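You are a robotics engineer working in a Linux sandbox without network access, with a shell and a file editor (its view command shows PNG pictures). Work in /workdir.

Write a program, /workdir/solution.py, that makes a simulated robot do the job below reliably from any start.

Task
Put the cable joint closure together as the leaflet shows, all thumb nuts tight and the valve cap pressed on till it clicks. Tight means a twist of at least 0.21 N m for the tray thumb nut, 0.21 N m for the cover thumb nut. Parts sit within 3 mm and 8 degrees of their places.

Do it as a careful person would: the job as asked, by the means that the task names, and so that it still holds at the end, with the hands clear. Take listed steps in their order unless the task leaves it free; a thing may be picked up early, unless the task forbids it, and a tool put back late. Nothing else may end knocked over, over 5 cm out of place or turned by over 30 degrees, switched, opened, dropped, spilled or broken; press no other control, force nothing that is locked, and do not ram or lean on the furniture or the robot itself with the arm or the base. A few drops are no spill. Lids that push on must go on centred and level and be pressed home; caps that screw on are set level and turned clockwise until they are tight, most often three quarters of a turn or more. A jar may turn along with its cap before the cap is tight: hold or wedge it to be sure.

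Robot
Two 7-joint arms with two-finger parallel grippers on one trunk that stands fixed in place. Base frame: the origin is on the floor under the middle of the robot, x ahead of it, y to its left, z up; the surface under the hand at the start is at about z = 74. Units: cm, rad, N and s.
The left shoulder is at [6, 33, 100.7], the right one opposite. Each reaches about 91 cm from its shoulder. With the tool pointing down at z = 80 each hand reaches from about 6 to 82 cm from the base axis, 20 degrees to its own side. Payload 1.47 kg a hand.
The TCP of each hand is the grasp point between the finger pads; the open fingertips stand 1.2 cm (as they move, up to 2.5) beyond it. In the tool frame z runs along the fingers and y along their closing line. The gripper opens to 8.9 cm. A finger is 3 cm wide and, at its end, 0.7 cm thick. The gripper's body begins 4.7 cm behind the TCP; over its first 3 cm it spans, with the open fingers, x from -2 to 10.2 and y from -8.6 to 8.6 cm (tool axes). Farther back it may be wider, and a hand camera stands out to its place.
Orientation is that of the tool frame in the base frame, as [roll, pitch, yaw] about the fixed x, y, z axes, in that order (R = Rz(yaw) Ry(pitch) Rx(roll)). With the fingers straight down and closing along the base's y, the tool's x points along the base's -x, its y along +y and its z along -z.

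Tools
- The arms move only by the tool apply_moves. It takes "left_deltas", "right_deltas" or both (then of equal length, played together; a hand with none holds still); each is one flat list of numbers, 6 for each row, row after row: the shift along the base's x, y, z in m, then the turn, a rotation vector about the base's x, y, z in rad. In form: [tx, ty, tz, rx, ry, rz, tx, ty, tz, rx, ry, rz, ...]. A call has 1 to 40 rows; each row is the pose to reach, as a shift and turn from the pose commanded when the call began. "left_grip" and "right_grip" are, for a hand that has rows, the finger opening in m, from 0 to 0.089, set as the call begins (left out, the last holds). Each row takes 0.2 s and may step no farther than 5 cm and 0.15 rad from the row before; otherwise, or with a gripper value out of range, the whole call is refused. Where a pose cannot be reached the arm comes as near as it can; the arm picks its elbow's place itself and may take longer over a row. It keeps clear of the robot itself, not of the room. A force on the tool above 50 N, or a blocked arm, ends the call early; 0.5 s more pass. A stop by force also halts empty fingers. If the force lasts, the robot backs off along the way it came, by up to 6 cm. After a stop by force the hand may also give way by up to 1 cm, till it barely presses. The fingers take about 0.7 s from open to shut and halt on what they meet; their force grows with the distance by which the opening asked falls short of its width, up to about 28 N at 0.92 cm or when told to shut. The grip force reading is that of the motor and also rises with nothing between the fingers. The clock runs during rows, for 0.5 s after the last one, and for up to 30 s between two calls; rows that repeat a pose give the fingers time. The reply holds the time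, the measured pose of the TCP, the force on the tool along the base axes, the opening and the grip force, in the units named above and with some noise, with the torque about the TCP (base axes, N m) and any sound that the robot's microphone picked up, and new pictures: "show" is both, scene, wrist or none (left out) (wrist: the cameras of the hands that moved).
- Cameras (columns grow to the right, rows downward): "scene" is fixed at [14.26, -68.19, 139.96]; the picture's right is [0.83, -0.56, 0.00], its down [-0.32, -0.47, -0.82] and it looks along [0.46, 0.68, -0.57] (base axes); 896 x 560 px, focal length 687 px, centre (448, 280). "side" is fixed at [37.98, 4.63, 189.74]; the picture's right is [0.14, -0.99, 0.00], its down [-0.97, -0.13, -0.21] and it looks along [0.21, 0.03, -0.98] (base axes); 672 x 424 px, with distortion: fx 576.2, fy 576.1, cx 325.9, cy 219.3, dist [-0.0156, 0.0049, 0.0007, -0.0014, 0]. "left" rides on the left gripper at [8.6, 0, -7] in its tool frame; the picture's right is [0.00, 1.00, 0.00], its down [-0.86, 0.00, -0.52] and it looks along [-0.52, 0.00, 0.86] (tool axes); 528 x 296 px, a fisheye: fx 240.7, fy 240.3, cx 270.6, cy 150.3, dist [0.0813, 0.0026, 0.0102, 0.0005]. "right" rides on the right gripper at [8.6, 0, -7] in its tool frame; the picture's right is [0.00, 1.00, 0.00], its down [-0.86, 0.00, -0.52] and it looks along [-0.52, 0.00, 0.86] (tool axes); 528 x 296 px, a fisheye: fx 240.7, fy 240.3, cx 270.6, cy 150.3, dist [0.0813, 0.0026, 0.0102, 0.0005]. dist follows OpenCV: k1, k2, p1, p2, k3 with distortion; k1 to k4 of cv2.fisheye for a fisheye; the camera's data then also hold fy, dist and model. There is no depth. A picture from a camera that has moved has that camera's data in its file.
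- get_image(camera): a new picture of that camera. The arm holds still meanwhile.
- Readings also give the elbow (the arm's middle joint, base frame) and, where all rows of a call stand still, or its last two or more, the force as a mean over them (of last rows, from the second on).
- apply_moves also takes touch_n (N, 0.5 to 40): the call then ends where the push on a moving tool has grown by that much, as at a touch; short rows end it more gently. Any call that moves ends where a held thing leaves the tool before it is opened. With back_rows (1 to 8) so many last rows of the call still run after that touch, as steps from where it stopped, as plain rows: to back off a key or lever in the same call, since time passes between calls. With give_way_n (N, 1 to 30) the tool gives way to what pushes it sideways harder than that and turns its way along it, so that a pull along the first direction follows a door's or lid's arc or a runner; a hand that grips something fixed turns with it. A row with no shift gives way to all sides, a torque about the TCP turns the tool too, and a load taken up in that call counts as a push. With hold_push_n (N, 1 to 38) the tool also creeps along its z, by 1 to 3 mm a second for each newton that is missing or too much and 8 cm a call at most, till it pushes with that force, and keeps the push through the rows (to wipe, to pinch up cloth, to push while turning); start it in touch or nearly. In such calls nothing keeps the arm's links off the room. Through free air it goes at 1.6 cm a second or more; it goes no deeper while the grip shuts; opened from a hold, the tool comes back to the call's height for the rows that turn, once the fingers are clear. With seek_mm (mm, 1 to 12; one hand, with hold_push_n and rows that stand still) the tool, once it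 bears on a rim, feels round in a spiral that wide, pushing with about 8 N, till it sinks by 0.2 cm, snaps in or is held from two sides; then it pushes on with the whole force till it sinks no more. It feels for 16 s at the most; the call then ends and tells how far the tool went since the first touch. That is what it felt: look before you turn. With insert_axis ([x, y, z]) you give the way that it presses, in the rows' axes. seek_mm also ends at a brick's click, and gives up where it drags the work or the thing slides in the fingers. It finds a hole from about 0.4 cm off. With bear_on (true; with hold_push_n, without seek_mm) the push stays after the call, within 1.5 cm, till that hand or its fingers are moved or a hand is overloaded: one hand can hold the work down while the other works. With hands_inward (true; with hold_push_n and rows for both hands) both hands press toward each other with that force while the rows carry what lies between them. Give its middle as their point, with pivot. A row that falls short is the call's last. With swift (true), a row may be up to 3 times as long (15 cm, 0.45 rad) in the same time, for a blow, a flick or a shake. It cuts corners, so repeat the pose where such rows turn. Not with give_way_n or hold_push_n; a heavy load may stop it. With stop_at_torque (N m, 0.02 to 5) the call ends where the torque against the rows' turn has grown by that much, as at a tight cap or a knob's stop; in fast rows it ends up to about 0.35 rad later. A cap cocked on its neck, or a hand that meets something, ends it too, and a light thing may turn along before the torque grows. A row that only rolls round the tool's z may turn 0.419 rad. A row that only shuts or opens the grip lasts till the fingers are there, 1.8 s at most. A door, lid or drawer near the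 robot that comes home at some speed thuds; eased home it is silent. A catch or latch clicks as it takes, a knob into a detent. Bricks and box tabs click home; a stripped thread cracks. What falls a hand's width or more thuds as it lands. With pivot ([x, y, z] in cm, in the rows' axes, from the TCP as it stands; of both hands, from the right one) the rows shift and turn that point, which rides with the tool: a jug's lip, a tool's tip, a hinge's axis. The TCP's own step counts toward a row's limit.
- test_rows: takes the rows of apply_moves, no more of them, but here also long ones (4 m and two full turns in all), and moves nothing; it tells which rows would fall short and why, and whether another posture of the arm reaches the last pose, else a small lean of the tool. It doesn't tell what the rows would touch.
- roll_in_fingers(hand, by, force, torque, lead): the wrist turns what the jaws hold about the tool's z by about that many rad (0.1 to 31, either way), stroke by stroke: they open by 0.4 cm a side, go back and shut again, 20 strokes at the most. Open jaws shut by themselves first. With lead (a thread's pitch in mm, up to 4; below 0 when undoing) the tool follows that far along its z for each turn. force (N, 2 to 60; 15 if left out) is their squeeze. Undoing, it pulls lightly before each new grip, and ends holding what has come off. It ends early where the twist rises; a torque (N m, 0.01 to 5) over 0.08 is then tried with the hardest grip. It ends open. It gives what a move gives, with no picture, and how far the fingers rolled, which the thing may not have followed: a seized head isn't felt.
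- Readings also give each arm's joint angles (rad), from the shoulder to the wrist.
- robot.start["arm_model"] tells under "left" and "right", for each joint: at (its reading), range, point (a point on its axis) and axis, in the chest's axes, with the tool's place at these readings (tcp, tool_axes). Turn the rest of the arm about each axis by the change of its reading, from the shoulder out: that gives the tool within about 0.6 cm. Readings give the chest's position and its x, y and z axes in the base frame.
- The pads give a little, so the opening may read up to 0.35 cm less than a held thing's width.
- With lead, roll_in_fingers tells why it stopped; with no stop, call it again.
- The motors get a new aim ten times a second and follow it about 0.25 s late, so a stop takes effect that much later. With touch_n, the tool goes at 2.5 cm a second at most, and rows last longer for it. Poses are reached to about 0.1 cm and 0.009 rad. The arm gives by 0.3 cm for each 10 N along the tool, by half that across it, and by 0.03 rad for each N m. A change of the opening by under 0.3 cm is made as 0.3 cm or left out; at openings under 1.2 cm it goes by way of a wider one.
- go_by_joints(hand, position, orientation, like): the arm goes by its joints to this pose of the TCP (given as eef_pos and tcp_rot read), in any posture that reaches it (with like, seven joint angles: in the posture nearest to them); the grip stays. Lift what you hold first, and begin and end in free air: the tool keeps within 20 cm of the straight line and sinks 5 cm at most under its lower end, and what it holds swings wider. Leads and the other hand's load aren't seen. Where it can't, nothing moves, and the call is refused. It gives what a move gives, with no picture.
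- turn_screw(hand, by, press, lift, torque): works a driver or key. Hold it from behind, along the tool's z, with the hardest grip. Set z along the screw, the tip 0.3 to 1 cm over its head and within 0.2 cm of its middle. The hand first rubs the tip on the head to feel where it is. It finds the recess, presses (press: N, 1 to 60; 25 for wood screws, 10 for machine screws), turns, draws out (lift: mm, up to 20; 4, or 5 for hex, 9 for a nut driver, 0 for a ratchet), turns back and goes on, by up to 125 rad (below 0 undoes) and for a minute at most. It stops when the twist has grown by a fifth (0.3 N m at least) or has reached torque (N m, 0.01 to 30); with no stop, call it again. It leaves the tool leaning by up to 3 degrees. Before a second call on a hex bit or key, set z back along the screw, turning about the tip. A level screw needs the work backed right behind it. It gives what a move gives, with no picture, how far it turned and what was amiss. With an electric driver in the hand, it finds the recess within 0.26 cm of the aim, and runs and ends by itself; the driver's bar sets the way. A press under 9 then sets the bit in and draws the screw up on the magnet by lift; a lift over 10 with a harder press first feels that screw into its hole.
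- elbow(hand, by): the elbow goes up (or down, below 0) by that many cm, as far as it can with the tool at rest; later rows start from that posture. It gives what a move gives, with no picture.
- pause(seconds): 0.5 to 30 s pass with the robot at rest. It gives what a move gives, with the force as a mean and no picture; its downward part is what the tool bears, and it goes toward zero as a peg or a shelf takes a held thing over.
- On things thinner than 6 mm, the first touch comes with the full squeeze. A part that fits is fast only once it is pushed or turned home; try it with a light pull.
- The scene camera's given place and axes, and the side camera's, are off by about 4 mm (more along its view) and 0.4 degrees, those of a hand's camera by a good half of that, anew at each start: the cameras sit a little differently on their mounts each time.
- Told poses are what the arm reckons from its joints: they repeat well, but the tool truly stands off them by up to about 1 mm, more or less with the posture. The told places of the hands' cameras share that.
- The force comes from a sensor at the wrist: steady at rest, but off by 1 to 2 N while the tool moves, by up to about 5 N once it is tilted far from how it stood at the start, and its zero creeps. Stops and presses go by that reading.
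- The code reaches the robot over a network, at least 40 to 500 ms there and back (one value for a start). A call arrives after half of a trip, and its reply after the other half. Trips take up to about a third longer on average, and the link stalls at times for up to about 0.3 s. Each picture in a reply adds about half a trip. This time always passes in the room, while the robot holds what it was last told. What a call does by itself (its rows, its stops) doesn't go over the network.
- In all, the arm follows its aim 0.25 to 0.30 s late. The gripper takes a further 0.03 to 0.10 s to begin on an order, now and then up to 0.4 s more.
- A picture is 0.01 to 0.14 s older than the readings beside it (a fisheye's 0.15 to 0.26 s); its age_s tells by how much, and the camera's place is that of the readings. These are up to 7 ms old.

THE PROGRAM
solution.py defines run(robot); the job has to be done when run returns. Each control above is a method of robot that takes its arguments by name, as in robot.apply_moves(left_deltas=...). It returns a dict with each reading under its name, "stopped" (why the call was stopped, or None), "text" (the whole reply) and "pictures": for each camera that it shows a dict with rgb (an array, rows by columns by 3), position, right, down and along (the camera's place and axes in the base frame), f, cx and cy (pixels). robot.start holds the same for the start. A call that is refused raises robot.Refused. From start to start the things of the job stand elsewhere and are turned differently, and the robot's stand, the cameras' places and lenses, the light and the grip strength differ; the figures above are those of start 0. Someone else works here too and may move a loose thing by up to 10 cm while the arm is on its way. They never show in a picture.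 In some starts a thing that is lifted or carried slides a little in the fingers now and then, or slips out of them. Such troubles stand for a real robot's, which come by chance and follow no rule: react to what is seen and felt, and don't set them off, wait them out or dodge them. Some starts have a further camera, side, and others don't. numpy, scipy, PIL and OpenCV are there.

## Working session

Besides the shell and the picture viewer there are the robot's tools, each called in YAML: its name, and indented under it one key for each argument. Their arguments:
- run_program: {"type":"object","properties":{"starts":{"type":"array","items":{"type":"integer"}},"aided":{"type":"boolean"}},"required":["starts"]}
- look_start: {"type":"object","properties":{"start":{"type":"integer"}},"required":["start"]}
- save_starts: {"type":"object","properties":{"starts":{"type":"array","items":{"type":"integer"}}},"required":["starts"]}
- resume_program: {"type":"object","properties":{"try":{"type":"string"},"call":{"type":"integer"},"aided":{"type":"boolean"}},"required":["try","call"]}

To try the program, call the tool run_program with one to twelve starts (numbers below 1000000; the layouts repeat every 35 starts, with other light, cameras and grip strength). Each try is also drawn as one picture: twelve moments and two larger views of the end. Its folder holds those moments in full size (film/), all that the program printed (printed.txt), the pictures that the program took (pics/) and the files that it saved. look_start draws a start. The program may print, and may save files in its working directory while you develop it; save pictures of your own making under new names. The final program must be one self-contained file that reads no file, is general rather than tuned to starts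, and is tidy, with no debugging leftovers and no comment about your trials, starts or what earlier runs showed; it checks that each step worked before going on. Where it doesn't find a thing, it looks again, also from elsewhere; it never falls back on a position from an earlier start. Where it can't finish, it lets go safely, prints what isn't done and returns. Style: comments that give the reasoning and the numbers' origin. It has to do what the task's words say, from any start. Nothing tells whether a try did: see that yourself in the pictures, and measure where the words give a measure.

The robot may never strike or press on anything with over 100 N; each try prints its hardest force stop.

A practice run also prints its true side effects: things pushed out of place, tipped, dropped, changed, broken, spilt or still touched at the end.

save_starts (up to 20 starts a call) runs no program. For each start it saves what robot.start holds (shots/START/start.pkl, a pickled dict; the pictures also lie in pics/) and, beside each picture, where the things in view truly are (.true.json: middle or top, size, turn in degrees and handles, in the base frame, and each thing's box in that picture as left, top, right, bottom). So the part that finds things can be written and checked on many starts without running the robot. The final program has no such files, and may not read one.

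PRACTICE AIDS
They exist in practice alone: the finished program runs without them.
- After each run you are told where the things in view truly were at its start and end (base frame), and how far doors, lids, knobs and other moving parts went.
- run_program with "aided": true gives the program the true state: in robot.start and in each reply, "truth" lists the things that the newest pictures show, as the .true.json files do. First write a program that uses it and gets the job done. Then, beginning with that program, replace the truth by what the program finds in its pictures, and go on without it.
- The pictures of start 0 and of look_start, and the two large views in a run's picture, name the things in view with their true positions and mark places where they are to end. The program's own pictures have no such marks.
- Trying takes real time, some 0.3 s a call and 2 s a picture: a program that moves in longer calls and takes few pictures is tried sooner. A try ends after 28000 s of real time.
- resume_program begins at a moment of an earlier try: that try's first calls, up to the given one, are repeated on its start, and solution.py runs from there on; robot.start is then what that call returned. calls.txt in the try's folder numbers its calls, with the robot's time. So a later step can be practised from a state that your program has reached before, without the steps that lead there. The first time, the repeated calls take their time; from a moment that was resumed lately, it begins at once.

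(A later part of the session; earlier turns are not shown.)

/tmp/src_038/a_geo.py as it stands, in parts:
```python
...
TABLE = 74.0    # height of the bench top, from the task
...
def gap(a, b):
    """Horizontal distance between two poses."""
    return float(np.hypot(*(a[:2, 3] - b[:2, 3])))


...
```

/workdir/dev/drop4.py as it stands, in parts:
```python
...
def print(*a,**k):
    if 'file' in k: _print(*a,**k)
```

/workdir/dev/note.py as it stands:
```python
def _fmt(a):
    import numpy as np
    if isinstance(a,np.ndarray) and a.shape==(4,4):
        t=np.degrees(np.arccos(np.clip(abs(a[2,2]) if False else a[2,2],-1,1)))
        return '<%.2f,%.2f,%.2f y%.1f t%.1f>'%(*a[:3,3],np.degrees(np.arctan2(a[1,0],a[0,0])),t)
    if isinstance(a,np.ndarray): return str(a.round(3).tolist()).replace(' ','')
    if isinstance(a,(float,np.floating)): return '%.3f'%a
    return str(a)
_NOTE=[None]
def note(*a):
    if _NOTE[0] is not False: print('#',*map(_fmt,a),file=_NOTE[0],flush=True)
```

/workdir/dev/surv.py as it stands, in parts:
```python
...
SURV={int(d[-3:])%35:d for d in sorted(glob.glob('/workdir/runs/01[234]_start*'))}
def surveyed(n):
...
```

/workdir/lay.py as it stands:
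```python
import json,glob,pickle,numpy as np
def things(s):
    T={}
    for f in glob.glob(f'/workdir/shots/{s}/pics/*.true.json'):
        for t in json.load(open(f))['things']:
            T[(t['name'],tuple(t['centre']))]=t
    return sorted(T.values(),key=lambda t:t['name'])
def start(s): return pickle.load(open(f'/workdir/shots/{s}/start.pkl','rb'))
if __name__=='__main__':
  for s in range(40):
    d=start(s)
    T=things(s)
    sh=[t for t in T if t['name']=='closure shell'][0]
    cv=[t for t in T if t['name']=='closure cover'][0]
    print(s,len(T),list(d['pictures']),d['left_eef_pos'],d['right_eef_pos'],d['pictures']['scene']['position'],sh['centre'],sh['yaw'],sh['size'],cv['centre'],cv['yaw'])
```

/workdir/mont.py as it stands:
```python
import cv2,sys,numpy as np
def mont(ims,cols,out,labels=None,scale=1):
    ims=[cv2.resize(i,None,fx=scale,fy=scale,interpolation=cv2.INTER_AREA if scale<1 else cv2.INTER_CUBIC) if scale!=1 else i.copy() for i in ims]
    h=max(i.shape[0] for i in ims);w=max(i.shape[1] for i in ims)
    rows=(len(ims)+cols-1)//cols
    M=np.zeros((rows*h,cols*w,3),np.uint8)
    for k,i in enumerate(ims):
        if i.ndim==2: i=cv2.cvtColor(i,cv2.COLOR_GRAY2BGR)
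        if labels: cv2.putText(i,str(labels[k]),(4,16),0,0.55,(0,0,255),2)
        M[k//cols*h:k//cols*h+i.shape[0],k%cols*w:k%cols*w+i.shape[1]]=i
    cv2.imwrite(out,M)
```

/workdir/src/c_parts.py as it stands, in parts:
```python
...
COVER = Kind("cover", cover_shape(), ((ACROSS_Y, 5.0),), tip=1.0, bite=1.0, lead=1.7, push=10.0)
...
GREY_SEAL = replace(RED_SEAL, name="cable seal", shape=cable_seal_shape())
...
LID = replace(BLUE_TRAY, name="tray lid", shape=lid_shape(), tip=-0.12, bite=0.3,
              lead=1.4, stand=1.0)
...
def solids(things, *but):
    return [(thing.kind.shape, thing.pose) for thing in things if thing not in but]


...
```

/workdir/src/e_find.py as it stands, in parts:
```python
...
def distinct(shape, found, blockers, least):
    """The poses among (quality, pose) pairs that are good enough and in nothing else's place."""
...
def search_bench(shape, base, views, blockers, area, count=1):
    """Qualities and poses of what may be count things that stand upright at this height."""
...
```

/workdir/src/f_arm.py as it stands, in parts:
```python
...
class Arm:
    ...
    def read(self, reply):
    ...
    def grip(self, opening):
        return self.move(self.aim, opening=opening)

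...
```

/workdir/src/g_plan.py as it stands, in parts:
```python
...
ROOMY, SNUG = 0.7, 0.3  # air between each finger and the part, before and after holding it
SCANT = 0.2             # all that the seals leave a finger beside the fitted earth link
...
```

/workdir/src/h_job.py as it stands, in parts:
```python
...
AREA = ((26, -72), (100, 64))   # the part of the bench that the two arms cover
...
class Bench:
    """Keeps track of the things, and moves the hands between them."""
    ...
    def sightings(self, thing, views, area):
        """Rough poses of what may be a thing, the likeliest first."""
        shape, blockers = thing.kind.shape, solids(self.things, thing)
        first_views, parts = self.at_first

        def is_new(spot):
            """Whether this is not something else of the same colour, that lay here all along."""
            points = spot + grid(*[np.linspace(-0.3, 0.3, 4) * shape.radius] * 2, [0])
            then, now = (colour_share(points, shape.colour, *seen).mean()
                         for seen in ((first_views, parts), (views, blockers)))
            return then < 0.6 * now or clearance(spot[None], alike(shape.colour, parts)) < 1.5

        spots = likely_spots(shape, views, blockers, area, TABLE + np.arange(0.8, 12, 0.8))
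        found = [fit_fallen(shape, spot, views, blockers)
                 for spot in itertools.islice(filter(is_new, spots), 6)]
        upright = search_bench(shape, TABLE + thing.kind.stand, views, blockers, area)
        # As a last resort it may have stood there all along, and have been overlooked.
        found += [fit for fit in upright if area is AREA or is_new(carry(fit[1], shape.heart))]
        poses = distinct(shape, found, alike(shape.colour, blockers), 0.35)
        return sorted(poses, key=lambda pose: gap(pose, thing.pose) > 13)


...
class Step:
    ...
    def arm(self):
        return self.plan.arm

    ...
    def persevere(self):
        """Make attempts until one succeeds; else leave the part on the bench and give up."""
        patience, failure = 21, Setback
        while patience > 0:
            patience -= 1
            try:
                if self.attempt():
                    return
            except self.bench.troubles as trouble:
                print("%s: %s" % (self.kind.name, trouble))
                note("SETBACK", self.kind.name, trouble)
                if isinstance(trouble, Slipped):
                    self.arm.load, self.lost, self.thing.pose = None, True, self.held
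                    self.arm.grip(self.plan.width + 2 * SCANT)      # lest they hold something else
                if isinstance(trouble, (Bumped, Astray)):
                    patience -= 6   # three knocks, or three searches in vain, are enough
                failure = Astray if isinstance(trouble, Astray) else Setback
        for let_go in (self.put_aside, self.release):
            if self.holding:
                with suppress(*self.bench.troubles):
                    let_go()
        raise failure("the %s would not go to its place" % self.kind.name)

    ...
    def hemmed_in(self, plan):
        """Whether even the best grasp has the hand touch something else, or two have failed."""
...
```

```bash
cd /workdir && cat src/g_plan.py
```

```text
# ------------------------------------------------------------------------------------------------
# Choosing grasps
# ------------------------------------------------------------------------------------------------

CRUISE = TABLE + 15.0   # TCP height at which any held part clears the studs, and a nut the valve
TIP_MARGIN = 0.12       # fingertips stay this far above the bench
ROOMY, SNUG = 0.7, 0.3  # air between each finger and the part, before and after holding it
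SCANT = 0.2             # all that the seals leave a finger beside the fitted earth link
CLOCK = np.arange(12) * np.pi / 6
QUARTER_ROLL = (np.pi / 2, 0, 0)


@dataclass
class Plan:
    """How one arm takes a part, and where to."""
    pick: np.ndarray            # the tool's pose in the part's frame, as the fingers close
    grasp: np.ndarray           # the same once they have squared the part up between them
    width: float
    fits: bool                  # whether it goes to its seat, or only to a better place to take it
    arm: Arm = None
    goal: np.ndarray = None     # the part's pose at the end
    air: float = ROOMY


def hand_points(opening):
    """Points all over the hand and its camera's bracket, in the tool's frame."""
    points = []
    for low, high in [*gripper_shape(opening).boxes, np.array([(2, -3, -13), (11.5, 3, -5.2)])]:
        counts = np.ceil((high - low) / (0.6 if (high - low).max() < 4 else 1.3)).astype(int) + 1
        block = grid(*map(np.linspace, low, high, counts))
        points.append(block[((block == low) | (block == high)).any(1)])
    return np.vstack(points)


def crowding(tool, opening, blockers):
    """A cost for how close the hand comes to other things; inf if they bar its way in."""
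    hand = hand_points(opening)
    points = carry(tool, hand)
    # The hand's model is on the large side, so an overlap of 2 mm is still worth a gentle try.
    if (points[hand[:, 2] < -4.6, 2].min() < TABLE + 0.5
            or hindrance(points, tool[:3, 2], blockers, -0.2) > 0.3):
        return np.inf
    room = clearance(points, blockers)
    return max(0, 1.2 - room) ** 2 + (8 - 20 * room) * (room < 0)


def way_in(tool, width, blockers):
    """The cost of taking something this wide with the tool here, and the air to come in with."""
    if clearance(carry(tool, hand_points(max(width - 0.4, 0))), blockers) < -0.2:
        return np.inf, SNUG     # the fingers would close on something else as well
    sight = np.linspace((8.6, 0, -10), (0.7, 0, 0), 15)     # the camera's, on the last 3 cm in
    blindness = 2.0 * (clearance(carry(tool, sight), blockers) < 0.6)
    # A fifth more air is allowed for, lest a finger's back land on a rim by a hair.
    return min((crowding(tool, width + 2.4 * air, blockers) + blindness + risk, air)
               for air, risk in ((ROOMY, 0), (SNUG, 0.7)))


def holds(kind):
    """Cost, width and place in the part's frame of each way to hold it, and whether it will do
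    for fitting.  The fingers close along the place's y."""
    shape, usual = kind.shape, kind.grips[0][1]
    # A tray that lies far off is taken by its near end.
    for offset in (0, *both(2.5), *both(5)) if shape.is_plate else (0,):
        cost = 0.02 * offset ** 2
        for yaw, width in [(yaw, usual) for yaw in CLOCK / 2] if shape.is_round else kind.grips:
            place = flat(z=kind.tip + kind.bite, yaw=yaw) @ flat(offset)
            yield cost + 0.5 * (width != usual), width, place, width == usual
        # By top and underside.  A tray then stands on edge; against a wall, only that edge is free.
        for y in both(2.1) + both(2.7) if shape.is_plate else (0,):
            place = frame((offset, y, shape.middle[2]), QUARTER_ROLL)
            yield cost + (3 if abs(y) > 2.5 else 1), shape.high[2], place, False


def grasps(kind, pose, anyhow=False):
    """Costs and plans, as yet without arm or goal, of the ways to take a part that lies so.

    The hand may lean about the fingers' closing line.  If any grasp will do, it may also lean
    along that line, as far as both fingers still meet the part; and a small part in a corner may
    be taken with the fingers' edges.
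    """
    floor = max(TABLE + TIP_MARGIN, underside(kind.shape, pose) + min(kind.tip, TIP_MARGIN))
    skews = (0, -1, 1) if anyhow and not kind.shape.is_round else (0,)
    edges = (0, -1, 1) if anyhow and not kind.shape.is_plate else (0,)
    for (cost, width, place, usual), flip, lean, skew, edge in itertools.product(
            holds(kind), (0, np.pi), np.arange(-12, 12) * np.pi / 12, skews, edges):
        fits = usual and abs(lean) < (0.01 if kind.twist else 0.3) and not skew
        square = place @ flat(yaw=flip) @ frame(turn=(0, lean, 0)) @ DOWN
        askew = square @ frame(turn=(skew * min(0.4, 1.2 * kind.bite / width), 0, 0))
        tool = pose @ askew
        if tilt(tool) < np.pi - MAX_LEAN or not (fits or anyhow):
            continue
        # A leaning finger reaches lowest with one corner, so that corner is brought to the part.
        tool = tool @ frame((tool[2, 0] + edge, 0, kind.bite - finger_length(width)))
        corners = grid(both(1.5), both(width / 2 + 1), [finger_length(width)])
        rise = max(0, floor - carry(tool, corners)[:, 2].min())
        pick = inverse(pose) @ raised(tool, rise)
        if fits:
            pick = raised(pick, max(0, kind.tip - carry(pick, corners)[:, 2].min()))
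        grasp = square @ inverse(askew) @ pick
        cost += 4 * abs(skew) + abs(edge) + looseness(kind, grasp, width)
        yield cost, Plan(pick, grasp, width, fits)


def snatches(shape, pose, seat):
    """Costs and plans of taking a part by whatever corners it offers, square to the shell's walls.

    Between those and the posts there is no other way in.  The part may swing round in the fingers.
    """
    points, middle = carry(pose, shape.points), carry(pose, shape.middle)
    for yaw, edge, depth in itertools.product(CLOCK, np.arange(-3, 4) / 2, (0.8, 0.6, 0.35)):
        tips = points[:, 2].max() - depth * np.ptp(points[:, 2])
        tool = nudged(seat @ DOWN, np.r_[middle[:2], tips] - seat[:3, 3], (0, 0, yaw)) @ flat(edge)
        x, y, z = carry(inverse(tool), points).T
        within = y[(abs(x) < 1.6) & (z < -0.3)]
        # The fingers have to get down to its widest place, or it is squeezed out.
        if len(within) and np.ptp(within) > np.ptp(y) - 0.1:
            width = np.ptp(y)
            pick = inverse(pose) @ tool @ frame((0, y.min() + width / 2, -finger_length(width)))
            yield 10 + 2 * edge ** 2 - 4 * depth, Plan(pick, pick, width, False)


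def looseness(kind, grasp, width):
    """A cost for having less than half a square centimetre (10 cells) of a pad on the part."""
    xs, zs = np.linspace(-1.35, 1.35, 10), finger_length(width) - np.arange(0.1, 2, 1 / 6)
    cells = min((kind.shape.distance(carry(grasp, grid(xs, [y], zs))) < 0).sum()
                for y in both(width / 2 - 0.1))
    return max(0, 10 - cells) / 2 if cells > 2 else np.inf


def likenesses(kind, pose):
    """All poses in which the part sits the same as in this one."""
    return [pose @ flat(yaw=yaw) for yaw in (CLOCK if kind.shape.is_round else (0, np.pi))]


def staleness(pose, earlier):
    """A cost for each of the earlier poses that was about the same as this one."""
    return 3 * sum(gap(pose, other) < 1.5 and angle_between(pose, other) < 0.4 for other in earlier)


def cheapest(options, pose, blockers):
    """Cost and plan of the best of the (cost so far, plan) options, once crowding is counted."""
    best, taking = (np.inf, None), {}
    for cost, plan in sorted(options, key=first):
        if cost >= best[0]:
            break
        if id(plan.pick) not in taking:
            taking[id(plan.pick)] = way_in(pose @ plan.pick, plan.width, blockers)
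        extra, plan.air = taking[id(plan.pick)]
        if cost + extra < best[0]:
            cost += extra + crowding(plan.goal @ plan.grasp, plan.width + 2 * SCANT, blockers)
            best = min(best, (cost, plan), key=first)
    return best


def fitting_options(arms, kind, pose, seat):
    """Ways to take a part from where it lies straight to its seat."""
    for (cost, plan), arm in itertools.product(grasps(kind, pose), arms):
        taking = cost + arm.strain(pose @ plan.pick)
        for goal in likenesses(kind, seat) if np.isfinite(taking) else ():
            start, end = arm.winding(pose @ plan.pick), arm.winding(goal @ plan.grasp)
            # A nut needs room for a long first stroke, to catch the thread.
            if not kind.twist or end > 1.0:
                yield (taking + arm.strain(goal @ plan.grasp) + 0.05 * abs(end - start),
                       replace(plan, arm=arm, goal=goal))


def stood_at(spot, yaw, way_up, kind, plan):
    """A held part's pose when it, or else a fingertip, comes down on the bench; and its drop."""
    pose = nudged(way_up, np.r_[spot, 0] - way_up[:3, 3], (0, 0, yaw))
    corners = carry(pose @ plan.grasp, grid(both(1.5), [0], [finger_length(plan.width)]))
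    bottom = underside(kind.shape, pose)
    drop = max(0, bottom - corners[:, 2].min() + TIP_MARGIN / 2)
    return raised(pose, TABLE - bottom + drop), drop


def ways_up(kind, grasp):
    """The ways up in which a part that is held so can be let go."""
    closing, by_faces = grasp[:3, 1], abs(grasp[2, 1]) > 0.5
    ways = [frame(turn=closing * quarters * np.pi / 2) for quarters in range(4)]
    if by_faces:
        ways = [frame(turn=QUARTER_ROLL) @ way for way in ways]
    if kind.shape.is_plate:
        # It does not stand on its end, but from a slant it lies down flat.  With a finger under
        # it, the hand can lower it to 30 degrees; turning it over lengthways, to 75 degrees.
        slant = np.radians((30, 0, 0) if by_faces else (0, 75, 0))
        ways = [*ways[::2], frame(turn=slant), frame(turn=-slant)]
    return [way for way in ways if tilt(way @ grasp) > np.pi - MAX_LEAN]


def righting_cost(arms, spot, yaw, blockers):
    """How hard it is to get at a part that lies on this spot, with its foot pointing this way."""
    tool = flat(*spot, TABLE + 1.8, yaw) @ frame(turn=(0, -np.pi / 4, 0)) @ DOWN @ flat(z=-2)
    return min(7, min(arm.strain(tool) for arm in arms) + crowding(tool, 4, blockers))


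def staging_options(arm, arms, kind, pose, seat, spot, blockers):
    """Ways for one arm to stand a part on a free spot from which it can be fitted.

    A small one that is upside down takes two such moves: the first lays it on its side.  One that
    lies in a corner may have to be carried out as it lies.
    """
    fitting = [min([10, *map(first, fitting_options(arms, kind, flat(*spot, TABLE, yaw), seat))])
               for yaw in CLOCK[:1 if kind.shape.is_round else 6]]
    righting = [min(fitting) + righting_cost(arms, spot, yaw, blockers) for yaw in CLOCK]
    options = [(cost, plan, ways_up(kind, plan.grasp)) for cost, plan in grasps(kind, pose, True)]
    if kind.shape.radius < 5:
        options += [(cost, plan, [pose]) for cost, plan in snatches(kind.shape, pose, seat)]
    for cost, plan, ways in options:
        taking = cost + arm.strain(pose @ plan.pick)
        if np.isinf(taking):
            continue
        for way_up, (index, yaw) in itertools.product(ways, enumerate(CLOCK)):
            goal, drop = stood_at(spot, yaw, way_up, kind, plan)
            foot = round(np.arctan2(-goal[1, 2], -goal[0, 2]) / CLOCK[1])
            onward = righting[foot] if tilt(goal) > 1.5 else fitting[index % len(fitting)]
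            onward += 2 * tilt(goal) + tilt(goal) ** 2     # the moves that righting it still takes
            yield (taking + arm.strain(goal @ plan.grasp) + 3 * drop + onward,
                   replace(plan, arm=arm, goal=goal, fits=False))


def shoves(shape, pose, seat, blockers):
    """The level pushes that a part would give way to, each with the pose it would leave it in."""
    points, middle = carry(pose, shape.points), carry(pose, shape.middle)
    # A plate goes along or across itself, a small part along or across the shell.
    for axis, sign in itertools.product((pose if shape.is_plate else seat)[:3, :2].T, (-1, 1)):
        way, slope = unit(sign * axis * (1, 1, 0)), np.arcsin(np.clip(sign * axis[2], -1, 1))
        if abs(slope) < 0.3:
            for tenths in range(1, 17):
                shift = way * shape.radius * tenths / 10
                if clearance(points + shift, blockers) < -0.2:
                    break
                if tenths % 4 == 0:
                    yield shift, nudged(pose, shift)
        elif 0.3 < slope < 1.3:
            # It leans on something.  Pushed at its foot, it slides up that and stands on edge.
            length = np.ptp(points @ way) - shape.high[2] - 0.2
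            after = nudged(pose, turn=np.cross(way, (0, 0, 1)) * (np.pi / 2 - slope))
            after = nudged(after, middle + way * length / 2 - carry(after, shape.middle))
            yield length * way, raised(after, underside(shape, pose) - underside(shape, after))


def shoving_options(arms, shape, pose, shift, blockers):
    """Cost, arm and first tool pose of each way to move a part by this shift, fingers shut.

    A plate is pushed from behind.  A small part that needs it has no room there, and is dragged.
    """
    points, way, tips = carry(pose, shape.points), unit(shift), carry(pose, shape.middle)
    if shape.is_plate:
        tips += way * ((points @ way).min() - tips @ way - 1.5 - ROOMY)
        # The foot of a leaning plate is met higher up, at the corner of its edge.
        tips[2] = points[:, 2].min() + np.clip(np.ptp(points[:, 2]) / 8, TIP_MARGIN, 0.55)
        offsets = grid([0], (0, *both(1.4), *both(2.7)))
    else:
        tips[2] = points[:, 2].max() - 0.2
        offsets = grid(*[(0, *both(0.8))] * 2)
    for offset, yaw, arm in itertools.product(offsets, CLOCK[::3], arms):
        start = flat(*tips, np.arctan2(way[1], way[0])) @ flat(*offset, finger_length(0), yaw)
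        tools = [nudged(start @ DOWN, share * shift) for share in (0, 0.5, 1)]
        cost = max(map(arm.strain, tools)) + 0.2 * abs(offset).sum() + 0.1 * np.linalg.norm(shift)
        if np.isfinite(cost):
            yield cost + max(crowding(tool, 0, blockers) for tool in tools), arm, tools[0]
```

```bash
cd /workdir && cat dev/ed.py && python3 - <<'EOF'
exec(open('/workdir/dev/ed.py').read())
import re
p='/workdir/src/h_job.py'
s=open(p).read()
old='''                    self.arm.grip(self.plan.width + 2 * SCANT)      # lest they hold something else
'''
new='''                    with suppress(*self.bench.troubles):    # lest the fingers hold something else
                        self.arm.grip(self.plan.width + 2 * SCANT)
'''
assert old in s
s=s.replace(old,new)
old='''        return sorted(poses, key=lambda pose: gap(pose, thing.pose) > 13)
'''
new='''        # Neither a fall nor someone's hand is likely to have taken it much farther than 10 cm.
        return sorted(poses, key=lambda pose: gap(pose, thing.pose) > 13)
'''
assert old in s
s=s.replace(old,new)
open(p,'w').write(s)
EOF
python3 build.py && (OMP_NUM_THREADS=1 M=0 timeout 560 python3 mock.py 009_start111 | grep -v '^#' | tail -5) ; cat plan.py | head -60; cat dev/surv.py; cat dev/drop4.py
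```

```text
import glob
def sub(a,b,n=1):
    hits=[f for f in glob.glob('/workdir/src/*.py') if a in open(f).read()]
    c=sum(open(f).read().count(a) for f in hits)
    if c==0 or (n and c!=n): print('!! EDIT FAILED',c,a[:70].replace('\n','|')); return
    for f in hits:
        s=open(f).read().replace(a,b); open(f,'w').write(s)
def between(a,z,b):
    """replace from a up to (not including) z"""
    hits=[f for f in glob.glob('/workdir/src/*.py') if a in open(f).read()]
    if len(hits)!=1: print('!! EDIT FAILED',len(hits),a[:70]); return
    s=open(hits[0]).read(); i=s.index(a); j=s.index(z,i+len(a)) if z else len(s); open(hits[0],'w').write(s[:i]+b+s[j:])
off: [] unused []
# planner dry run on the surveyed layouts
exec(open('/workdir/dev/lib.py').read())
import lay
class R:
    start=lay.start(0)
    class Refused(Exception): pass
def bench_of(d):
    S=pickle.load(open(d+'/survey.pkl','rb')); b=Bench(R); b.things=thingsof(S); b.clutter=S['clutter']
    b.all(LEAFLET)[0].pose=pickle.load(open(d+'/leaf.pkl','rb'))
    if not b.all(TRAY_NUT): b.all(COVER_NUT)[0].kind=TRAY_NUT
    E=[-41.5,-56.5,-56.5,-46,-46,-41.5,-46,-61,-41.5,-46,-61,-61,-56.5,-52,-52,-41.5,-56.5,-41.5,-56.5,-46,-52,-61,-61,-52,-56.5,-52,-56.5,-61,-56.5,-61,-52,-46,-50.5,-46,-61]
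    b.things.append(Thing(LEAFLET,flat(66,E[int(d[-3:])%35]-32.15,TABLE)))
    return b
DIRS=sorted(glob.glob('/workdir/runs/01[234]_start*'))
if __name__=='__main__':
  for d in DIRS[int(sys.argv[1])::2]:
    b=bench_of(d); t0=time.time(); out=[]
    for k,seat in STEPS:
        st=Step(b,k,seat); loose=[t for t in b.all(k) if t.seat is None]
        (c,p),t=min(((st.plan_for(t,t.pose),t) for t in loose),key=lambda x:x[0][0])
        st.thing=t
        if k.shape.is_plate and st.hemmed_in(p): out.append('**HEMMED '+k.name)
        if p is None: out.append(k.name+':NONE')
        elif not p.fits or c>3.6:
            room=clearance(carry(t.pose@p.pick,hand_points(p.width+2*p.air)),solids(b.things,t))
            out.append('%s:%.1f%s%d%s(r%.1f)'%(k.name[:7],c,'F' if p.fits else 'S',round(180-np.degrees(tilt(t.pose@p.pick))),'' if np.allclose(p.pick,p.grasp) else 'skew',room))
            if not p.fits:
                t.pose=raised(p.goal,TABLE-underside(k.shape,p.goal)); c,p=st.plan_for(t,t.pose)
                if p is None or not p.fits: out.append('**AGAIN**')
        t.pose=st.target
        if k.shape.radius>5 and k is not COVER:
            c,p=st.plan_for(t,t.pose)
            if st.hemmed_in(p): out.append('**HEMMED-IN-SEAT '+k.name)
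            if p is None or not p.fits or (p.air!=SNUG and k is not LID): out.append('regrip %s %.1f %s'%(k.name,c,p and (p.fits,p.air)))
        t.seat=seat
    print('%02d'%(int(d[-3:])%35),'%.0fs'%(time.time()-t0),*out,flush=True)
# cached calibrated cameras for the survey runs
import lay
class R:
    start=lay.start(0)
    class Refused(Exception): pass
SURV={int(d[-3:])%35:d for d in sorted(glob.glob('/workdir/runs/01[234]_start*'))}
def surveyed(n):
    d=SURV[n]; cams={}; V=mkviews(loadlog(os.path.basename(d)),cams)[:16]; S=thingsof(pickle.load(open(d+'/survey.pkl','rb')))
    if not os.path.exists(d+'/cams.pkl'):
        P=S[0].pose
        for h,c in cams.items():
            for _ in range(2): calibrate(c,SHELL.shape,P,best_views([v for v in V if v.camera is c],SHELL.shape,P,6))
        pickle.dump({h:{k:vars(c)[k] for k in('mount','focal','centre')} for h,c in cams.items()},open(d+'/cams.pkl','wb'))
    for h,c in pickle.load(open(d+'/cams.pkl','rb')).items(): vars(cams[h]).update(c)
    return V,S
# practice only: let each small part fall over the shell once
_rng=np.random.default_rng(START)
STEPS[:]=STEPS[:6]
_play=Arm.play; _did=set()
def _pl(self,rows,opening=None,anchored=False,**o):
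    st=_STEP[0]
    if self.holding and o.get('swift') and st is not None and st.plan.fits and id(st.seat) not in _did:
        _did.add(id(st.seat))
        _play(self,rows,swift=True)
        at=carry(st.bench.shell.pose,(np.sign(st.seat[0,3])*_rng.uniform(0,12),_rng.uniform(-4.5,4.5),0))
        self.move(self.within_reach(nudged(self.aim,(at-self.aim[:3,3])*(1,1,0),(_rng.uniform(-.2,.2),_rng.uniform(-.2,.2),_rng.uniform(0,0.9)*-np.sign(self.wound)))),swift=True,step=6)
        note('SETBACK DROP',st.kind.name)
        self.grip(st.plan.width+1.2); self.grip(0)
        raise Slipped
    return _play(self,rows,opening,anchored,**o)
Arm.play=_pl
_per=Step.persevere
def _pe(self):
    try: _per(self); note('SETBACK RESULT ok',type(self).__name__,self.kind.name)
    except Setback as s: note('SETBACK RESULT FAILED',self.kind.name,s); raise
Step.persevere=_pe
_print=print
def print(*a,**k):
    if 'file' in k: _print(*a,**k)
```

```bash
cd /workdir && python3 - <<'EOF'
s=open('plan.py').read()
s=s.replace("if k.shape.is_plate and st.hemmed_in(p): out","if st.hemmed_in(p): out")
s=s.replace("if k.shape.radius>5 and k is not COVER:","if k is not COVER:")
s=s.replace("(p.air!=SNUG and k is not LID)","(p.air!=SNUG and k is not LID and k.shape.is_plate)")
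open('plan.py','w').write(s)
EOF
(OMP_NUM_THREADS=1 timeout 570 python3 plan.py 0 > /tmp/p0.txt 2>&1 &  OMP_NUM_THREADS=1 timeout 570 python3 plan.py 1 > /tmp/p1.txt 2>&1; wait); cat /tmp/p0.txt /tmp/p1.txt | grep -v '^#' | sort | cut -c1-260
```

```text
00 29s regrip earth link 3.4 (False, 0.7) tray th:4.2S15(r0.6) cover t:3.1S15(r3.0)
01 26s regrip earth link 3.4 (False, 0.7)
02 26s regrip earth link 3.2 (False, 0.7)
03 25s blankin:8.1S27skew(r1.3) regrip earth link 3.3 (False, 0.7)
04 34s regrip earth link 3.6 (False, 0.7) brown t:4.9F15(r0.1) tray th:3.5S15(r1.2) cover t:3.2S15(r1.7)
05 32s cartrid:4.4S30(r3.0) regrip earth link 3.3 (False, 0.7) tray th:4.2S30(r3.0) cover t:2.9S0(r3.0)
06 24s regrip earth link 3.2 (False, 0.7)
07 32s regrip earth link 3.4 (False, 0.7) cover t:3.3S15(r1.4)
08 29s regrip earth link 3.5 (False, 0.7) cover t:4.3S30(r1.6)
09 29s regrip earth link 3.5 (False, 0.7) cover t:2.9S0(r3.0)
10 24s regrip earth link 3.8 (False, 0.7)
11 28s regrip earth link 3.2 (False, 0.7) cover t:4.5S30(r2.1)
12 27s blankin:7.6S23skew(r1.9) regrip earth link 3.6 (False, 0.7) cover t:2.5S0(r1.2)
13 26s regrip earth link 3.2 (False, 0.7) tray th:3.2S15(r3.0)
14 31s blankin:4.8S30(r1.9) cartrid:6.1S45(r3.0) regrip earth link 3.4 (False, 0.7)
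15 30s regrip earth link 3.5 (False, 0.7) cover t:3.2S15(r1.0)
16 27s regrip earth link 3.2 (False, 0.7)
17 24s regrip earth link 3.5 (False, 0.7)
18 32s regrip earth link 3.2 (False, 0.7) cover t:3.6S15(r0.8)
19 24s regrip earth link 3.2 (False, 0.7)
20 25s regrip earth link 3.7 (False, 0.7)
21 24s earth l:3.7S15(r2.1) regrip earth link 3.3 (False, 0.7)
22 30s regrip earth link 3.2 (False, 0.7) cover t:3.3S15(r1.4)
23 22s regrip earth link 3.2 (False, 0.7)
24 35s earth l:4.1S15(r2.4) regrip earth link 3.7 (False, 0.7) cover t:3.2S15(r1.9)
25 29s earth l:5.2S30(r3.0) regrip earth link 3.5 (False, 0.7)
26 32s cable s:4.9S30(r1.7) regrip earth link 3.2 (False, 0.7) tray th:3.2S15(r1.3)
27 28s regrip earth link 3.3 (False, 0.7)
28 31s regrip earth link 3.6 (False, 0.7)
29 33s regrip earth link 3.2 (False, 0.7) cover t:3.1S15(r1.3)
30 27s regrip earth link 3.4 (False, 0.7)
31 30s regrip earth link 3.5 (False, 0.7) cover t:2.9S0(r3.0)
32 26s regrip earth link 3.3 (False, 0.7)
33 28s regrip earth link 3.6 (False, 0.7)
34 33s blankin:5.4S30(r1.4) regrip earth link 3.8 (False, 0.7) cover t:3.2S15(r1.3)
```

```bash
cd /workdir && cat > dev/greychk.py <<'EOF'
exec(open('/workdir/dev/lib.py').read())
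exec(open('/workdir/dev/surv.py').read())
for n in sorted(SURV)[int(sys.argv[1])::2]:
    V,S=surveyed(n); out=[]
    for kind in (GREY_SEAL,):
        b=Bench(R); b.things=[t for t in S if t.kind is not kind]; old=[t for t in S if t.kind is kind]
        bl=solids(b.things)
        found=search_bench(kind.shape,TABLE+kind.stand,V,bl,AREA,2)
        poses=distinct(kind.shape,found,bl,0.3)
        sc=[next(s for s,p in found if p is q) if any(p is q for s,p in found) else -1 for q in poses]
        out.append(' '.join('%.2f/%.2f'%(s,min(gap(p,t.pose) for t in old)) for s,p in zip(sc,poses[:4])))
    print(n,*out,flush=True)
EOF
(OMP_NUM_THREADS=1 timeout 500 python3 dev/greychk.py 0 > /tmp/p0.txt 2>&1 &  OMP_NUM_THREADS=1 timeout 500 python3 dev/greychk.py 1 > /tmp/p1.txt 2>&1; wait); cat /tmp/p0.txt /tmp/p1.txt | grep -v '^#' | sort -n | cut -c1-160; grep -n "SURE\b.*=" src/*.py | head -2
```

```text
0 -1.00/0.00 -1.00/0.00 -1.00/85.35 -1.00/93.90
1 -1.00/0.01 -1.00/0.00 -1.00/26.92
2 -1.00/0.00 -1.00/0.01 -1.00/77.16
3 -1.00/0.00 -1.00/0.01 -1.00/64.13 -1.00/63.05
4 -1.00/0.01 -1.00/0.01 -1.00/35.43
5 -1.00/0.00 -1.00/0.00 -1.00/48.27 -1.00/44.06
6 -1.00/0.05 -1.00/0.01
7 -1.00/0.00 -1.00/0.00 -1.00/36.60
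8 -1.00/0.01 -1.00/0.00 -1.00/56.53
9 -1.00/0.00 -1.00/0.01 -1.00/28.92 -1.00/16.22
10 -1.00/0.00 -1.00/0.01 -1.00/37.59 -1.00/33.68
11 -1.00/0.00 -1.00/0.00 -1.00/30.70
12 -1.00/0.02 -1.00/0.01 -1.00/55.02 -1.00/93.72
13 -1.00/0.00 -1.00/0.01 -1.00/31.83
14 -1.00/0.03 -1.00/0.00 -1.00/40.12
15 -1.00/0.01 -1.00/0.00 -1.00/35.69 -1.00/34.16
16 -1.00/0.00 -1.00/0.00 -1.00/38.57 -1.00/28.95
17 -1.00/0.01 -1.00/0.02 -1.00/46.13
18 -1.00/0.00 -1.00/0.00 -1.00/43.87 -1.00/39.66
19 -1.00/0.01 -1.00/0.00 -1.00/65.00 -1.00/37.17
20 -1.00/0.00 -1.00/0.00 -1.00/30.50 -1.00/35.52
21 -1.00/0.00 -1.00/0.00
22 -1.00/0.01 -1.00/0.00 -1.00/55.28
23 -1.00/0.00 -1.00/0.01 -1.00/76.01
24 -1.00/0.01 -1.00/0.01
25 -1.00/0.02 -1.00/0.01 -1.00/52.05 -1.00/80.91
26 -1.00/0.01 -1.00/0.01 -1.00/63.63 -1.00/9.07
27 -1.00/0.02 -1.00/0.01 -1.00/34.35
28 -1.00/0.00 -1.00/0.01 -1.00/30.75
29 -1.00/0.01 -1.00/0.01 -1.00/49.92 -1.00/35.34
30 -1.00/0.00 -1.00/0.17 -1.00/31.92
31 -1.00/0.00 -1.00/0.00 -1.00/23.82 -1.00/46.32
32 -1.00/0.00 -1.00/0.16 -1.00/35.16 -1.00/24.39
33 -1.00/0.02 -1.00/0.00 -1.00/92.71
34 -1.00/0.00 -1.00/0.00 -1.00/38.51 -1.00/26.67
src/e_find.py:12:SURE = 0.56     # needed where it may be anywhere and any way up
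```

```bash
cd /workdir && cat src/e_find.py
```

```text
# ------------------------------------------------------------------------------------------------
# Finding and measuring things
# ------------------------------------------------------------------------------------------------

# How far a fit may shift and turn a pose (x, y, z and about x, y, z), as standard deviations.
ON_BENCH = np.array([1, 1, 0, 0, 0, 0.3])
NEAR_BENCH = np.array([1, 1, 0.1, 0.004, 0.004, 0.3])   # told poses are true to about 1 mm
LEVEL = np.array([1, 1, 1, 0, 0, 0.3])
ANYHOW = np.array([1, 1, 1, 0.3, 0.3, 0.3])
# Qualities (see below): a thing in plain view gets 0.65 to 0.9, chance likenesses up to 0.55.
SEEN = 0.45     # enough where the thing is expected
SURE = 0.56     # needed where it may be anywhere and any way up


def fit_edges(shape, views, blockers, model, freedom, reaches):
    """Robust least squares between a shape's edges and those in the views.

    model(values, view) gives the shape's pose and a function from its points to pixels.  The
    search for edges narrows from round to round (reaches, in pixels).  Returns the values.
    """
    scaled, free = np.zeros(len(freedom)), np.flatnonzero(freedom)
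    for reach in reaches:
        rows = []
        for view in views:
            pose, project = model(scaled * freedom, view)
            points, normals = visible_edges(view, shape, pose, blockers)
            if not len(points):
                continue
            pixels = project(points)
            varied = np.array([model((scaled + step) * freedom, view)[1](points)
                               for step in np.eye(len(freedom))[free] * 1e-3])
            slopes = ((varied - pixels) * normals).sum(2).T / 1e-3
            rows.append((slopes, *nearest_edges(view, pixels, normals, reach)))
        if not rows:
            break
        slopes, offsets, clearness = (np.concatenate(column) for column in zip(*rows))
        step = np.zeros(len(free))
        for width in reach * np.array([1, 0.5, 0.3, 0.3]):
            weighted = slopes.T * clearness / (1 + ((slopes @ step - offsets) / width) ** 2) ** 2
            step = np.linalg.solve(weighted @ slopes + np.eye(len(free)),
                                   weighted @ offsets - scaled[free])
        scaled[free] += step
    return scaled * freedom


def refine(shape, pose, views, blockers, freedom, reaches=(5, 3, 2, 1.5), axes=np.eye(3)):
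    """The pose near this one whose edges fit best; the freedom is along and about the axes."""
    middle = frame(shape.middle)

    def model(values, view):
        moved = nudged(pose @ middle, axes @ values[:3], axes @ values[3:]) @ inverse(middle)
        return moved, lambda points: view.pixels(carry(moved, points))

    return model(fit_edges(shape, views, blockers, model, freedom, reaches), None)[0]


def calibrate(camera, shape, pose, views):
    """Correct a camera's mount and lens until its views of one thing on the bench agree."""
    def model(values, view):
        moved = nudged(pose, values[:3], values[3:6])
        local = inverse(view.pose @ frame(values[6:9], values[9:12])) @ moved

        def project(points):
            pixels = camera.pixels(carry(local, points))
            return pixels + values[12:14] + (pixels - camera.centre) * values[14]
        return view.pose @ local, project

    # The task puts the mount's error at 2 to 3 mm and 0.25 degrees; the lens is a pixel or so off.
    freedom = np.r_[ON_BENCH, [0.2] * 3, [0.004] * 3, 1.0, 1.0, 0.003]
    values = fit_edges(shape, views, [], model, freedom, (7, 5, 3, 2, 1.5, 1.5))
    camera.mount = camera.mount @ frame(values[6:9], values[9:12])
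    camera.centre, camera.focal = camera.centre + values[12:14], camera.focal * (1 + values[14])
    return nudged(pose, values[:3], values[3:6])


def colour_match(shape, pose, views, blockers, shifts=np.zeros((1, 3))):
    """For each shift: the share of the shape that has its colours, less the share beside it."""
    counts = np.zeros((2, 2, len(shifts)))
    for view in views:
        surface, colours, beside = shape.patches(view.eye(pose))
        if GREY in colours:     # only the upper faces stand out from the shell
            colours[shape.distance(surface + pose[2, :3] / 10) > 0.06] = UPPER_GREY
        points = carry(pose, np.vstack([surface, beside]))
        colours = np.r_[colours, np.full(len(beside), list(COLOURS).index(shape.colour))]
        free = view.unhidden(points, blockers)
        inside = (np.arange(len(points)) < len(surface))[free]
        found = np.array(view.coloured(points[free] + shifts[:, None], colours[free]))
        counts += found[..., inside].sum(-1), found[..., ~inside].sum(-1)
    # The 10 keeps a thing that barely shows from scoring well.
    shares = counts[:, 1] / (counts[:, 0] + 10)
    return shares[0] - 0.7 * shares[1]


def edge_match(shape, pose, views, blockers, par=0.0):
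    """The share of a shape's visible edges that the pictures show to about a pixel, less par."""
    agreeing, count = 0.0, 10
    for view in views:
        points, normals = visible_edges(view, shape, pose, blockers)
        if len(points):
            offsets, clearness = nearest_edges(view, view.pixels(carry(pose, points)), normals, 3)
            agreeing += (np.sqrt(clearness) * np.exp(-0.5 * offsets ** 2) - par).sum()
            count += len(points)
    return agreeing / count


def quality(shape, pose, views, blockers):
    """From 0 to 1: how well both colours and edges bear a pose out."""
    colour = max(colour_match(shape, pose, views, blockers)[0], 0)
    return np.sqrt(colour * edge_match(shape, pose, views, blockers))


def footing(shape, pose, blockers):
    """How far a thing is above the bench, and how far from other things."""
    return underside(shape, pose) - TABLE, clearance(carry(pose, shape.points), blockers)


def credibility(shape, pose, views, blockers):
    """The quality of a fallen thing's pose, less fines if it would be sunk in or afloat."""
    above, room = footing(shape, pose, blockers)
    # Only edges are measured, and a plate may rest on something between them.
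    faults = np.array([-above, -room, min(above, room - 0.05 * shape.radius)])
    return quality(shape, pose, views, blockers) - np.clip(0.3 * (faults - 0.15), 0, 0.12).sum()


def vividness(shape, pose, views, blockers):
    """The saturation of a thing's colour; the upper quartile leaves out glare and blurred rims."""
    found = []
    for view in views:
        surface, colours, _ = shape.patches(view.eye(pose))
        points = carry(pose, surface)
        points = points[view.coloured(points, colours)[1] & view.unhidden(points, blockers)]
        columns, rows = np.rint(view.pixels(points)).astype(int).T
        _, saturation, value = view.hsv[rows, columns].T
        found.extend(saturation * (value > 0.25))
    return np.percentile(found, 75)


def best_views(views, shape, pose, count=4):
    """The views that show most of a thing, and from nearest."""
    points = carry(pose, shape.points)
    merits = [view.shows(view.pixels(points), -10).mean() / np.linalg.norm(view.eye(pose))
              for view in views]
    return [views[index] for index in np.argsort(merits)[::-1][:count] if merits[index] > 0]


def alike(colour, blockers):
    """Those of the (shape, pose) pairs that have this colour."""
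    return [(shape, pose) for shape, pose in blockers if shape.colour == colour]


def colour_share(points, colour, views, blockers):
    """For each point: how many of the views that can see it show this colour there."""
    votes, voters = np.zeros(len(points)), np.full(len(points), 0.5)
    for view in views:
        shown, coloured = view.coloured(points, list(COLOURS).index(colour))
        shown[shown] = view.unhidden(points[shown], blockers)
        # Nor has a view a say if a known thing of that colour is behind the point.
        shown[shown] = view.unhidden(2 * points[shown] - view.pose[:3, 3], alike(colour, blockers))
        votes, voters = votes + (shown & coloured), voters + shown
    return votes / voters


def likely_spots(shape, views, blockers, area, heights):
    """Points in an area (two corners) where the views agree on the shape's colour, best first."""
    size = np.sqrt(np.prod((shape.high - shape.low)[:2]))
    xs, ys = (np.arange(low, high, max(0.5, size / 8)) for low, high in zip(*area))
    peaks = []
    for z in heights:
        share = colour_share(grid(xs, ys, [z]), shape.colour, views, blockers).reshape(len(xs), -1)
        width = 0.3 * size / (xs[1] - xs[0])
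        peaks.append(cv2.GaussianBlur(share, (0, 0), width)
                     - cv2.GaussianBlur(share, (0, 0), 2.5 * width))
    points, peaks = grid(xs, ys, heights), np.stack(peaks, -1).ravel()
    while peaks.max() > 0.05:
        spot = points[peaks.argmax()]
        peaks[np.linalg.norm(points - spot, axis=1) < 0.7 * size] = 0
        # It is not within another thing, and it rests on the bench or near another thing.
        room = clearance(spot[None], blockers)
        if room > 0.15 and (room < 2.5 or spot[2] < TABLE + 1.8 * shape.radius):
            yield spot


def clearance(points, blockers):
    """The least distance between the points and the (shape, pose) pairs, up to 3 cm."""
    least = 3.0
    for shape, pose in blockers:
        local = carry(inverse(pose), points)
        local = local[shape.box_distance(local) < least]
        if len(local):
            least = min(least, shape.distance(local).min())
    return least


def hindrance(points, way, blockers, grown):
    """How far points that come along this direction have gone past the first thing in their way."""
    depth, eye = 0.0, points.mean(0) - 1000 * np.array(way)     # from 10 m the rays are parallel
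    for shape, pose in blockers:
        local = carry(inverse(pose), points)
        local = local[shape.box_distance(local) < 3]
        if len(local):
            entry = shape.entry(carry(inverse(pose), eye), local, grown).min()
            depth = max(depth, 1000 * (1 - entry))
    return depth


def level_shifts(half, steps=5):
    return grid(*[np.linspace(-half, half, 2 * steps + 1)] * 2, [0.0])


def best_fit(shape, guesses, views, blockers, freedom):
    """Quality and pose of the best of the guesses, once each is fitted to the edges."""
    poses = [refine(shape, guess, views, blockers, freedom) for guess in guesses]
    scores = [quality(shape, pose, views, blockers) for pose in poses]
    return max(scores), poses[np.argmax(scores)]


def by_colour(shape, guesses, shifts, views, blockers, count):
    """The count guesses whose colours match best, each moved by the shift that suits it."""
    scores = np.array([colour_match(shape, guess, views, blockers, shifts) for guess in guesses])
    # The mean of the shifts that are about as good as the best is finer than their grid.
    return [nudged(guesses[index], shifts[scores[index] >= scores[index].max() - 0.02].mean(0))
            for index in np.argsort(-scores.max(1))[:count]]


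def in_step(shape, fit, views, blockers):
    """The (quality, pose) fit, unless one is clearly better a hole (5.5 cm) along a plate.

    Holes and pockets repeat, so a pose that is out of step by one loses only about 0.25.
    """
    if not shape.is_plate:
        return fit
    other = best_fit(shape, [fit[1] @ flat(x) for x in both(5.5)], views, blockers, ON_BENCH)
    return other if other[0] > fit[0] + 0.15 else fit


def follow(shape, pose, views, blockers, freedom=ON_BENCH):
    """Quality and pose of a thing that should be within about a centimetre of this pose."""
    views = best_views(views, shape, pose)
    arcs = (0,) if shape.is_round else (0, -0.6, 0.6)
    turned = [nudged(pose, turn=(0, 0, arc / shape.radius)) for arc in arcs]
    shifted = by_colour(shape, turned, level_shifts(0.8 + 0.05 * shape.radius), views, blockers, 1)
    stayed, moved = (best_fit(shape, guesses, views, blockers, freedom)
                     for guesses in ([pose], shifted))
    # A long thing whose ends do not show fits about as well anywhere along its length.
    fit = moved if moved[0] > stayed[0] + 0.003 * shape.radius else stayed
    return in_step(shape, fit, views, blockers)


def distinct(shape, found, blockers, least):
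    """The poses among (quality, pose) pairs that are good enough and in nothing else's place."""
    poses = []
    for score, pose in sorted(found, key=first, reverse=True):
        core = carry(pose, shape.middle + (shape.points - shape.middle) * 0.6)
        note("   cand", shape.colour, score, pose, clearance(core, blockers))
        if score > least and clearance(core, blockers + [(shape, other) for other in poses]) > 0:
            poses.append(pose)
    return poses


def search_bench(shape, base, views, blockers, area, count=1):
    """Qualities and poses of what may be count things that stand upright at this height."""
    yaws = [0.0] if shape.is_round else np.arange(-8, 8) / 8 * shape.swing
    # From above, a thing's colour is that of its top; the large ones are judged by their middle.
    mark = shape.middle if shape.radius > 10 else np.array([0, 0, shape.high[2] - 0.2])
    spots = likely_spots(shape, views, blockers, area, [base + mark[2]])
    for spot in itertools.islice(spots, 2 * count + 3):
        guesses = [flat(*spot[:2], base, yaw) @ flat(*-mark[:2]) for yaw in yaws]
        near = best_views(views, shape, flat(*spot[:2], base))
        # A small thing's edges tell its yaw better than its colour does.
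        fits = [best_fit(shape, guesses[::2], near, blockers, ON_BENCH)] if shape.radius < 5 else []
        # Colours place a large thing only roughly, so more of its guesses go on to the edges.
        for half, keep in ((0.6, 6), (0.1, 1 + int(shape.radius / 6))):
            shifts = level_shifts(half * shape.radius, 7)
            guesses = by_colour(shape, guesses, shifts, near, blockers, keep)
        yield max(fits + [follow(shape, guess, views, blockers) for guess in guesses], key=first)


def fit_fallen(shape, spot, views, blockers, hints=()):
    """Credibility and pose of a thing that lies any way up, with its colour at this spot."""
    can_tumble = shape.radius < 10      # the cover is wider than it is ever carried high
    # Every way up in steps of 30 degrees.  Spinning a round part about its axis changes nothing.
    ways = [flat(yaw=yaw) @ frame(turn=(0, lean * np.pi / 6, 0)) @ flat(yaw=spin)
            for lean in range(7 if can_tumble else 2)
            for yaw in np.arange(12) * np.pi / (6 if lean % 6 else 12)
            for spin in ([0] if shape.is_round or lean % 6 == 0 else [0, np.pi / 2])
            if not (shape.is_round and lean % 6 == 0 and yaw)]
    guesses = [frame(spot) @ way @ frame(-shape.heart) for way in ways]
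    views, reach = best_views(views, shape, guesses[0]), 0.4 + 0.3 * shape.radius
    shifts = grid(*[np.linspace(-reach, reach, 7)] * 3)

    def fitted(guess):
        if shape.radius > 5:    # a few degrees move its ends by many pixels
            guess = refine(shape, guess, views, blockers, ANYHOW, (16, 12, 8))
        pose = settled(shape, refine(shape, guess, views, blockers, ANYHOW))
        return credibility(shape, pose, views, blockers), pose

    def with_marks(fit):
        marks = edge_match(shape.marks, fit[1], views, blockers, par=0.25) if shape.marks else 0
        return fit[0] + 0.25 * marks + 0.02 * (fit[1][2, 2] > 0.9)     # upright is the likeliest

    # The best few ways are varied in steps of 12 degrees, and the best of those fitted to edges.
    finer = [guess @ frame(shape.middle, turn) @ frame(-shape.middle)
             for guess in by_colour(shape, guesses, shifts, views, blockers, 10)
             for turn in 0.2 * np.r_[np.zeros((1, 3)), np.eye(3), -np.eye(3)]]
    starts = [by_colour(shape, finer[index:index + 7], shifts / 2.5, views, blockers, 1)[0]
              for index in range(0, len(finer), 7)]
    if shape.radius < 5:
        # Colours tell little of how a small thing is turned, so each way of lying flat is tried.
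        level = [guess for guess in guesses if max(*abs(guess[2, :2]), guess[2, 2]) > 0.99]
        starts += [refine(shape, guess, views, blockers, LEVEL, (12, 9, 6))
                   for guess in by_colour(shape, level, shifts, views, blockers, len(level))]
    _, pose = in_step(shape, max(map(fitted, [*hints, *starts]), key=first), views, blockers)
    # Most parts look much alike from either end, so the best fit is tried turned over as well.
    ways = [rolled(shape, pose, quarters) for quarters in range(4 if can_tumble else 1)]
    return max(map(fitted, ways), key=with_marks)


def rolled(shape, pose, quarters):
    """The pose after so many quarter turns about the thing's own x."""
    return pose @ frame(shape.middle, (quarters * np.pi / 2, 0, 0)) @ frame(-shape.middle)


def underside(shape, pose):
    return carry(pose, shape.points)[:, 2].min()


def landed(shape, pose, blockers):
    """Where a thing first meets something if it falls straight down from this pose."""
    while min(footing(shape, pose, blockers)) > 0.2:
        pose = raised(pose, -0.2)
    return pose


def settled(shape, pose):
    """A pose that nearly lies flat on the bench is made to do so exactly."""
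    if shape.is_round:
        pose = pose @ flat(yaw=np.arctan2(pose[2, 1], pose[2, 0]))     # so that its y is level
    middle, up = frame(shape.middle), pose[:3, :3] @ np.round(pose[2, :3])
    level = nudged(pose @ middle, turn=np.cross(up, (0, 0, 1))) @ inverse(middle)
    above = underside(shape, level) - TABLE
    lies_flat = np.arccos(min(1, abs(pose[2, :3]).max())) < min(0.25, 0.4 / shape.radius)
    return raised(level, -above) if lies_flat and abs(above) < 0.2 else pose
```

```bash
cd /workdir && sed -i 's/found=search_bench(kind.shape,TABLE+kind.stand,V,bl,AREA,2)/found=list(search_bench(kind.shape,TABLE+kind.stand,V,bl,AREA,2))/' dev/greychk.py && (OMP_NUM_THREADS=1 timeout 500 python3 dev/greychk.py 0 > /tmp/p0.txt 2>&1 &  OMP_NUM_THREADS=1 timeout 500 python3 dev/greychk.py 1 > /tmp/p1.txt 2>&1; wait); cat /tmp/p0.txt /tmp/p1.txt | grep -v '^#' | sort -n | cut -c1-160 | awk '{printf "%s | ", $0; if (NR%2==0) print ""}'
```

```text
0 0.75/0.00 0.73/0.00 0.49/85.35 0.32/93.90 | 1 0.79/0.01 0.67/0.00 0.43/26.92 | 
2 0.74/0.00 0.73/0.01 0.44/77.16 | 3 0.77/0.00 0.73/0.01 0.47/64.13 0.43/63.05 | 
4 0.75/0.01 0.68/0.01 0.42/35.43 | 5 0.71/0.00 0.67/0.00 0.47/48.27 0.39/44.06 | 
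6 0.69/0.05 0.69/0.01 | 7 0.71/0.00 0.66/0.00 0.40/36.60 | 
8 0.75/0.01 0.72/0.00 0.31/56.53 | 9 0.74/0.00 0.69/0.01 0.40/28.92 0.40/16.22 | 
10 0.79/0.00 0.73/0.01 0.46/37.59 0.38/33.68 | 11 0.72/0.00 0.67/0.00 0.45/30.70 | 
12 0.71/0.02 0.66/0.01 0.43/55.02 0.40/93.72 | 13 0.77/0.00 0.75/0.01 0.42/31.83 | 
14 0.68/0.03 0.62/0.00 0.35/40.12 | 15 0.77/0.01 0.68/0.00 0.38/35.69 0.33/34.16 | 
16 0.76/0.00 0.69/0.00 0.47/38.57 0.45/28.95 | 17 0.71/0.01 0.71/0.02 0.45/46.13 | 
18 0.67/0.00 0.65/0.00 0.42/43.87 0.30/39.66 | 19 0.76/0.01 0.74/0.00 0.41/65.00 0.40/37.17 | 
20 0.77/0.00 0.66/0.00 0.45/30.50 0.43/35.52 | 21 0.71/0.00 0.71/0.00 | 
22 0.78/0.01 0.70/0.00 0.50/55.28 | 23 0.78/0.00 0.74/0.01 0.35/76.01 | 
24 0.71/0.01 0.63/0.01 | 25 0.75/0.02 0.74/0.01 0.43/52.05 0.40/80.91 | 
26 0.66/0.01 0.62/0.01 0.41/63.63 0.33/9.07 | 27 0.71/0.02 0.64/0.01 0.35/34.35 | 
28 0.64/0.00 0.61/0.01 0.42/30.75 | 29 0.78/0.01 0.75/0.01 0.49/49.92 0.42/35.34 | 
30 0.73/0.00 0.53/0.17 0.45/31.92 | 31 0.76/0.00 0.73/0.00 0.47/23.82 0.46/46.32 | 
32 0.63/0.00 0.59/0.16 0.44/35.16 0.43/24.39 | 33 0.75/0.02 0.72/0.00 0.45/92.71 | 
34 0.69/0.00 0.68/0.00 0.43/38.51 0.42/26.67 | 
```

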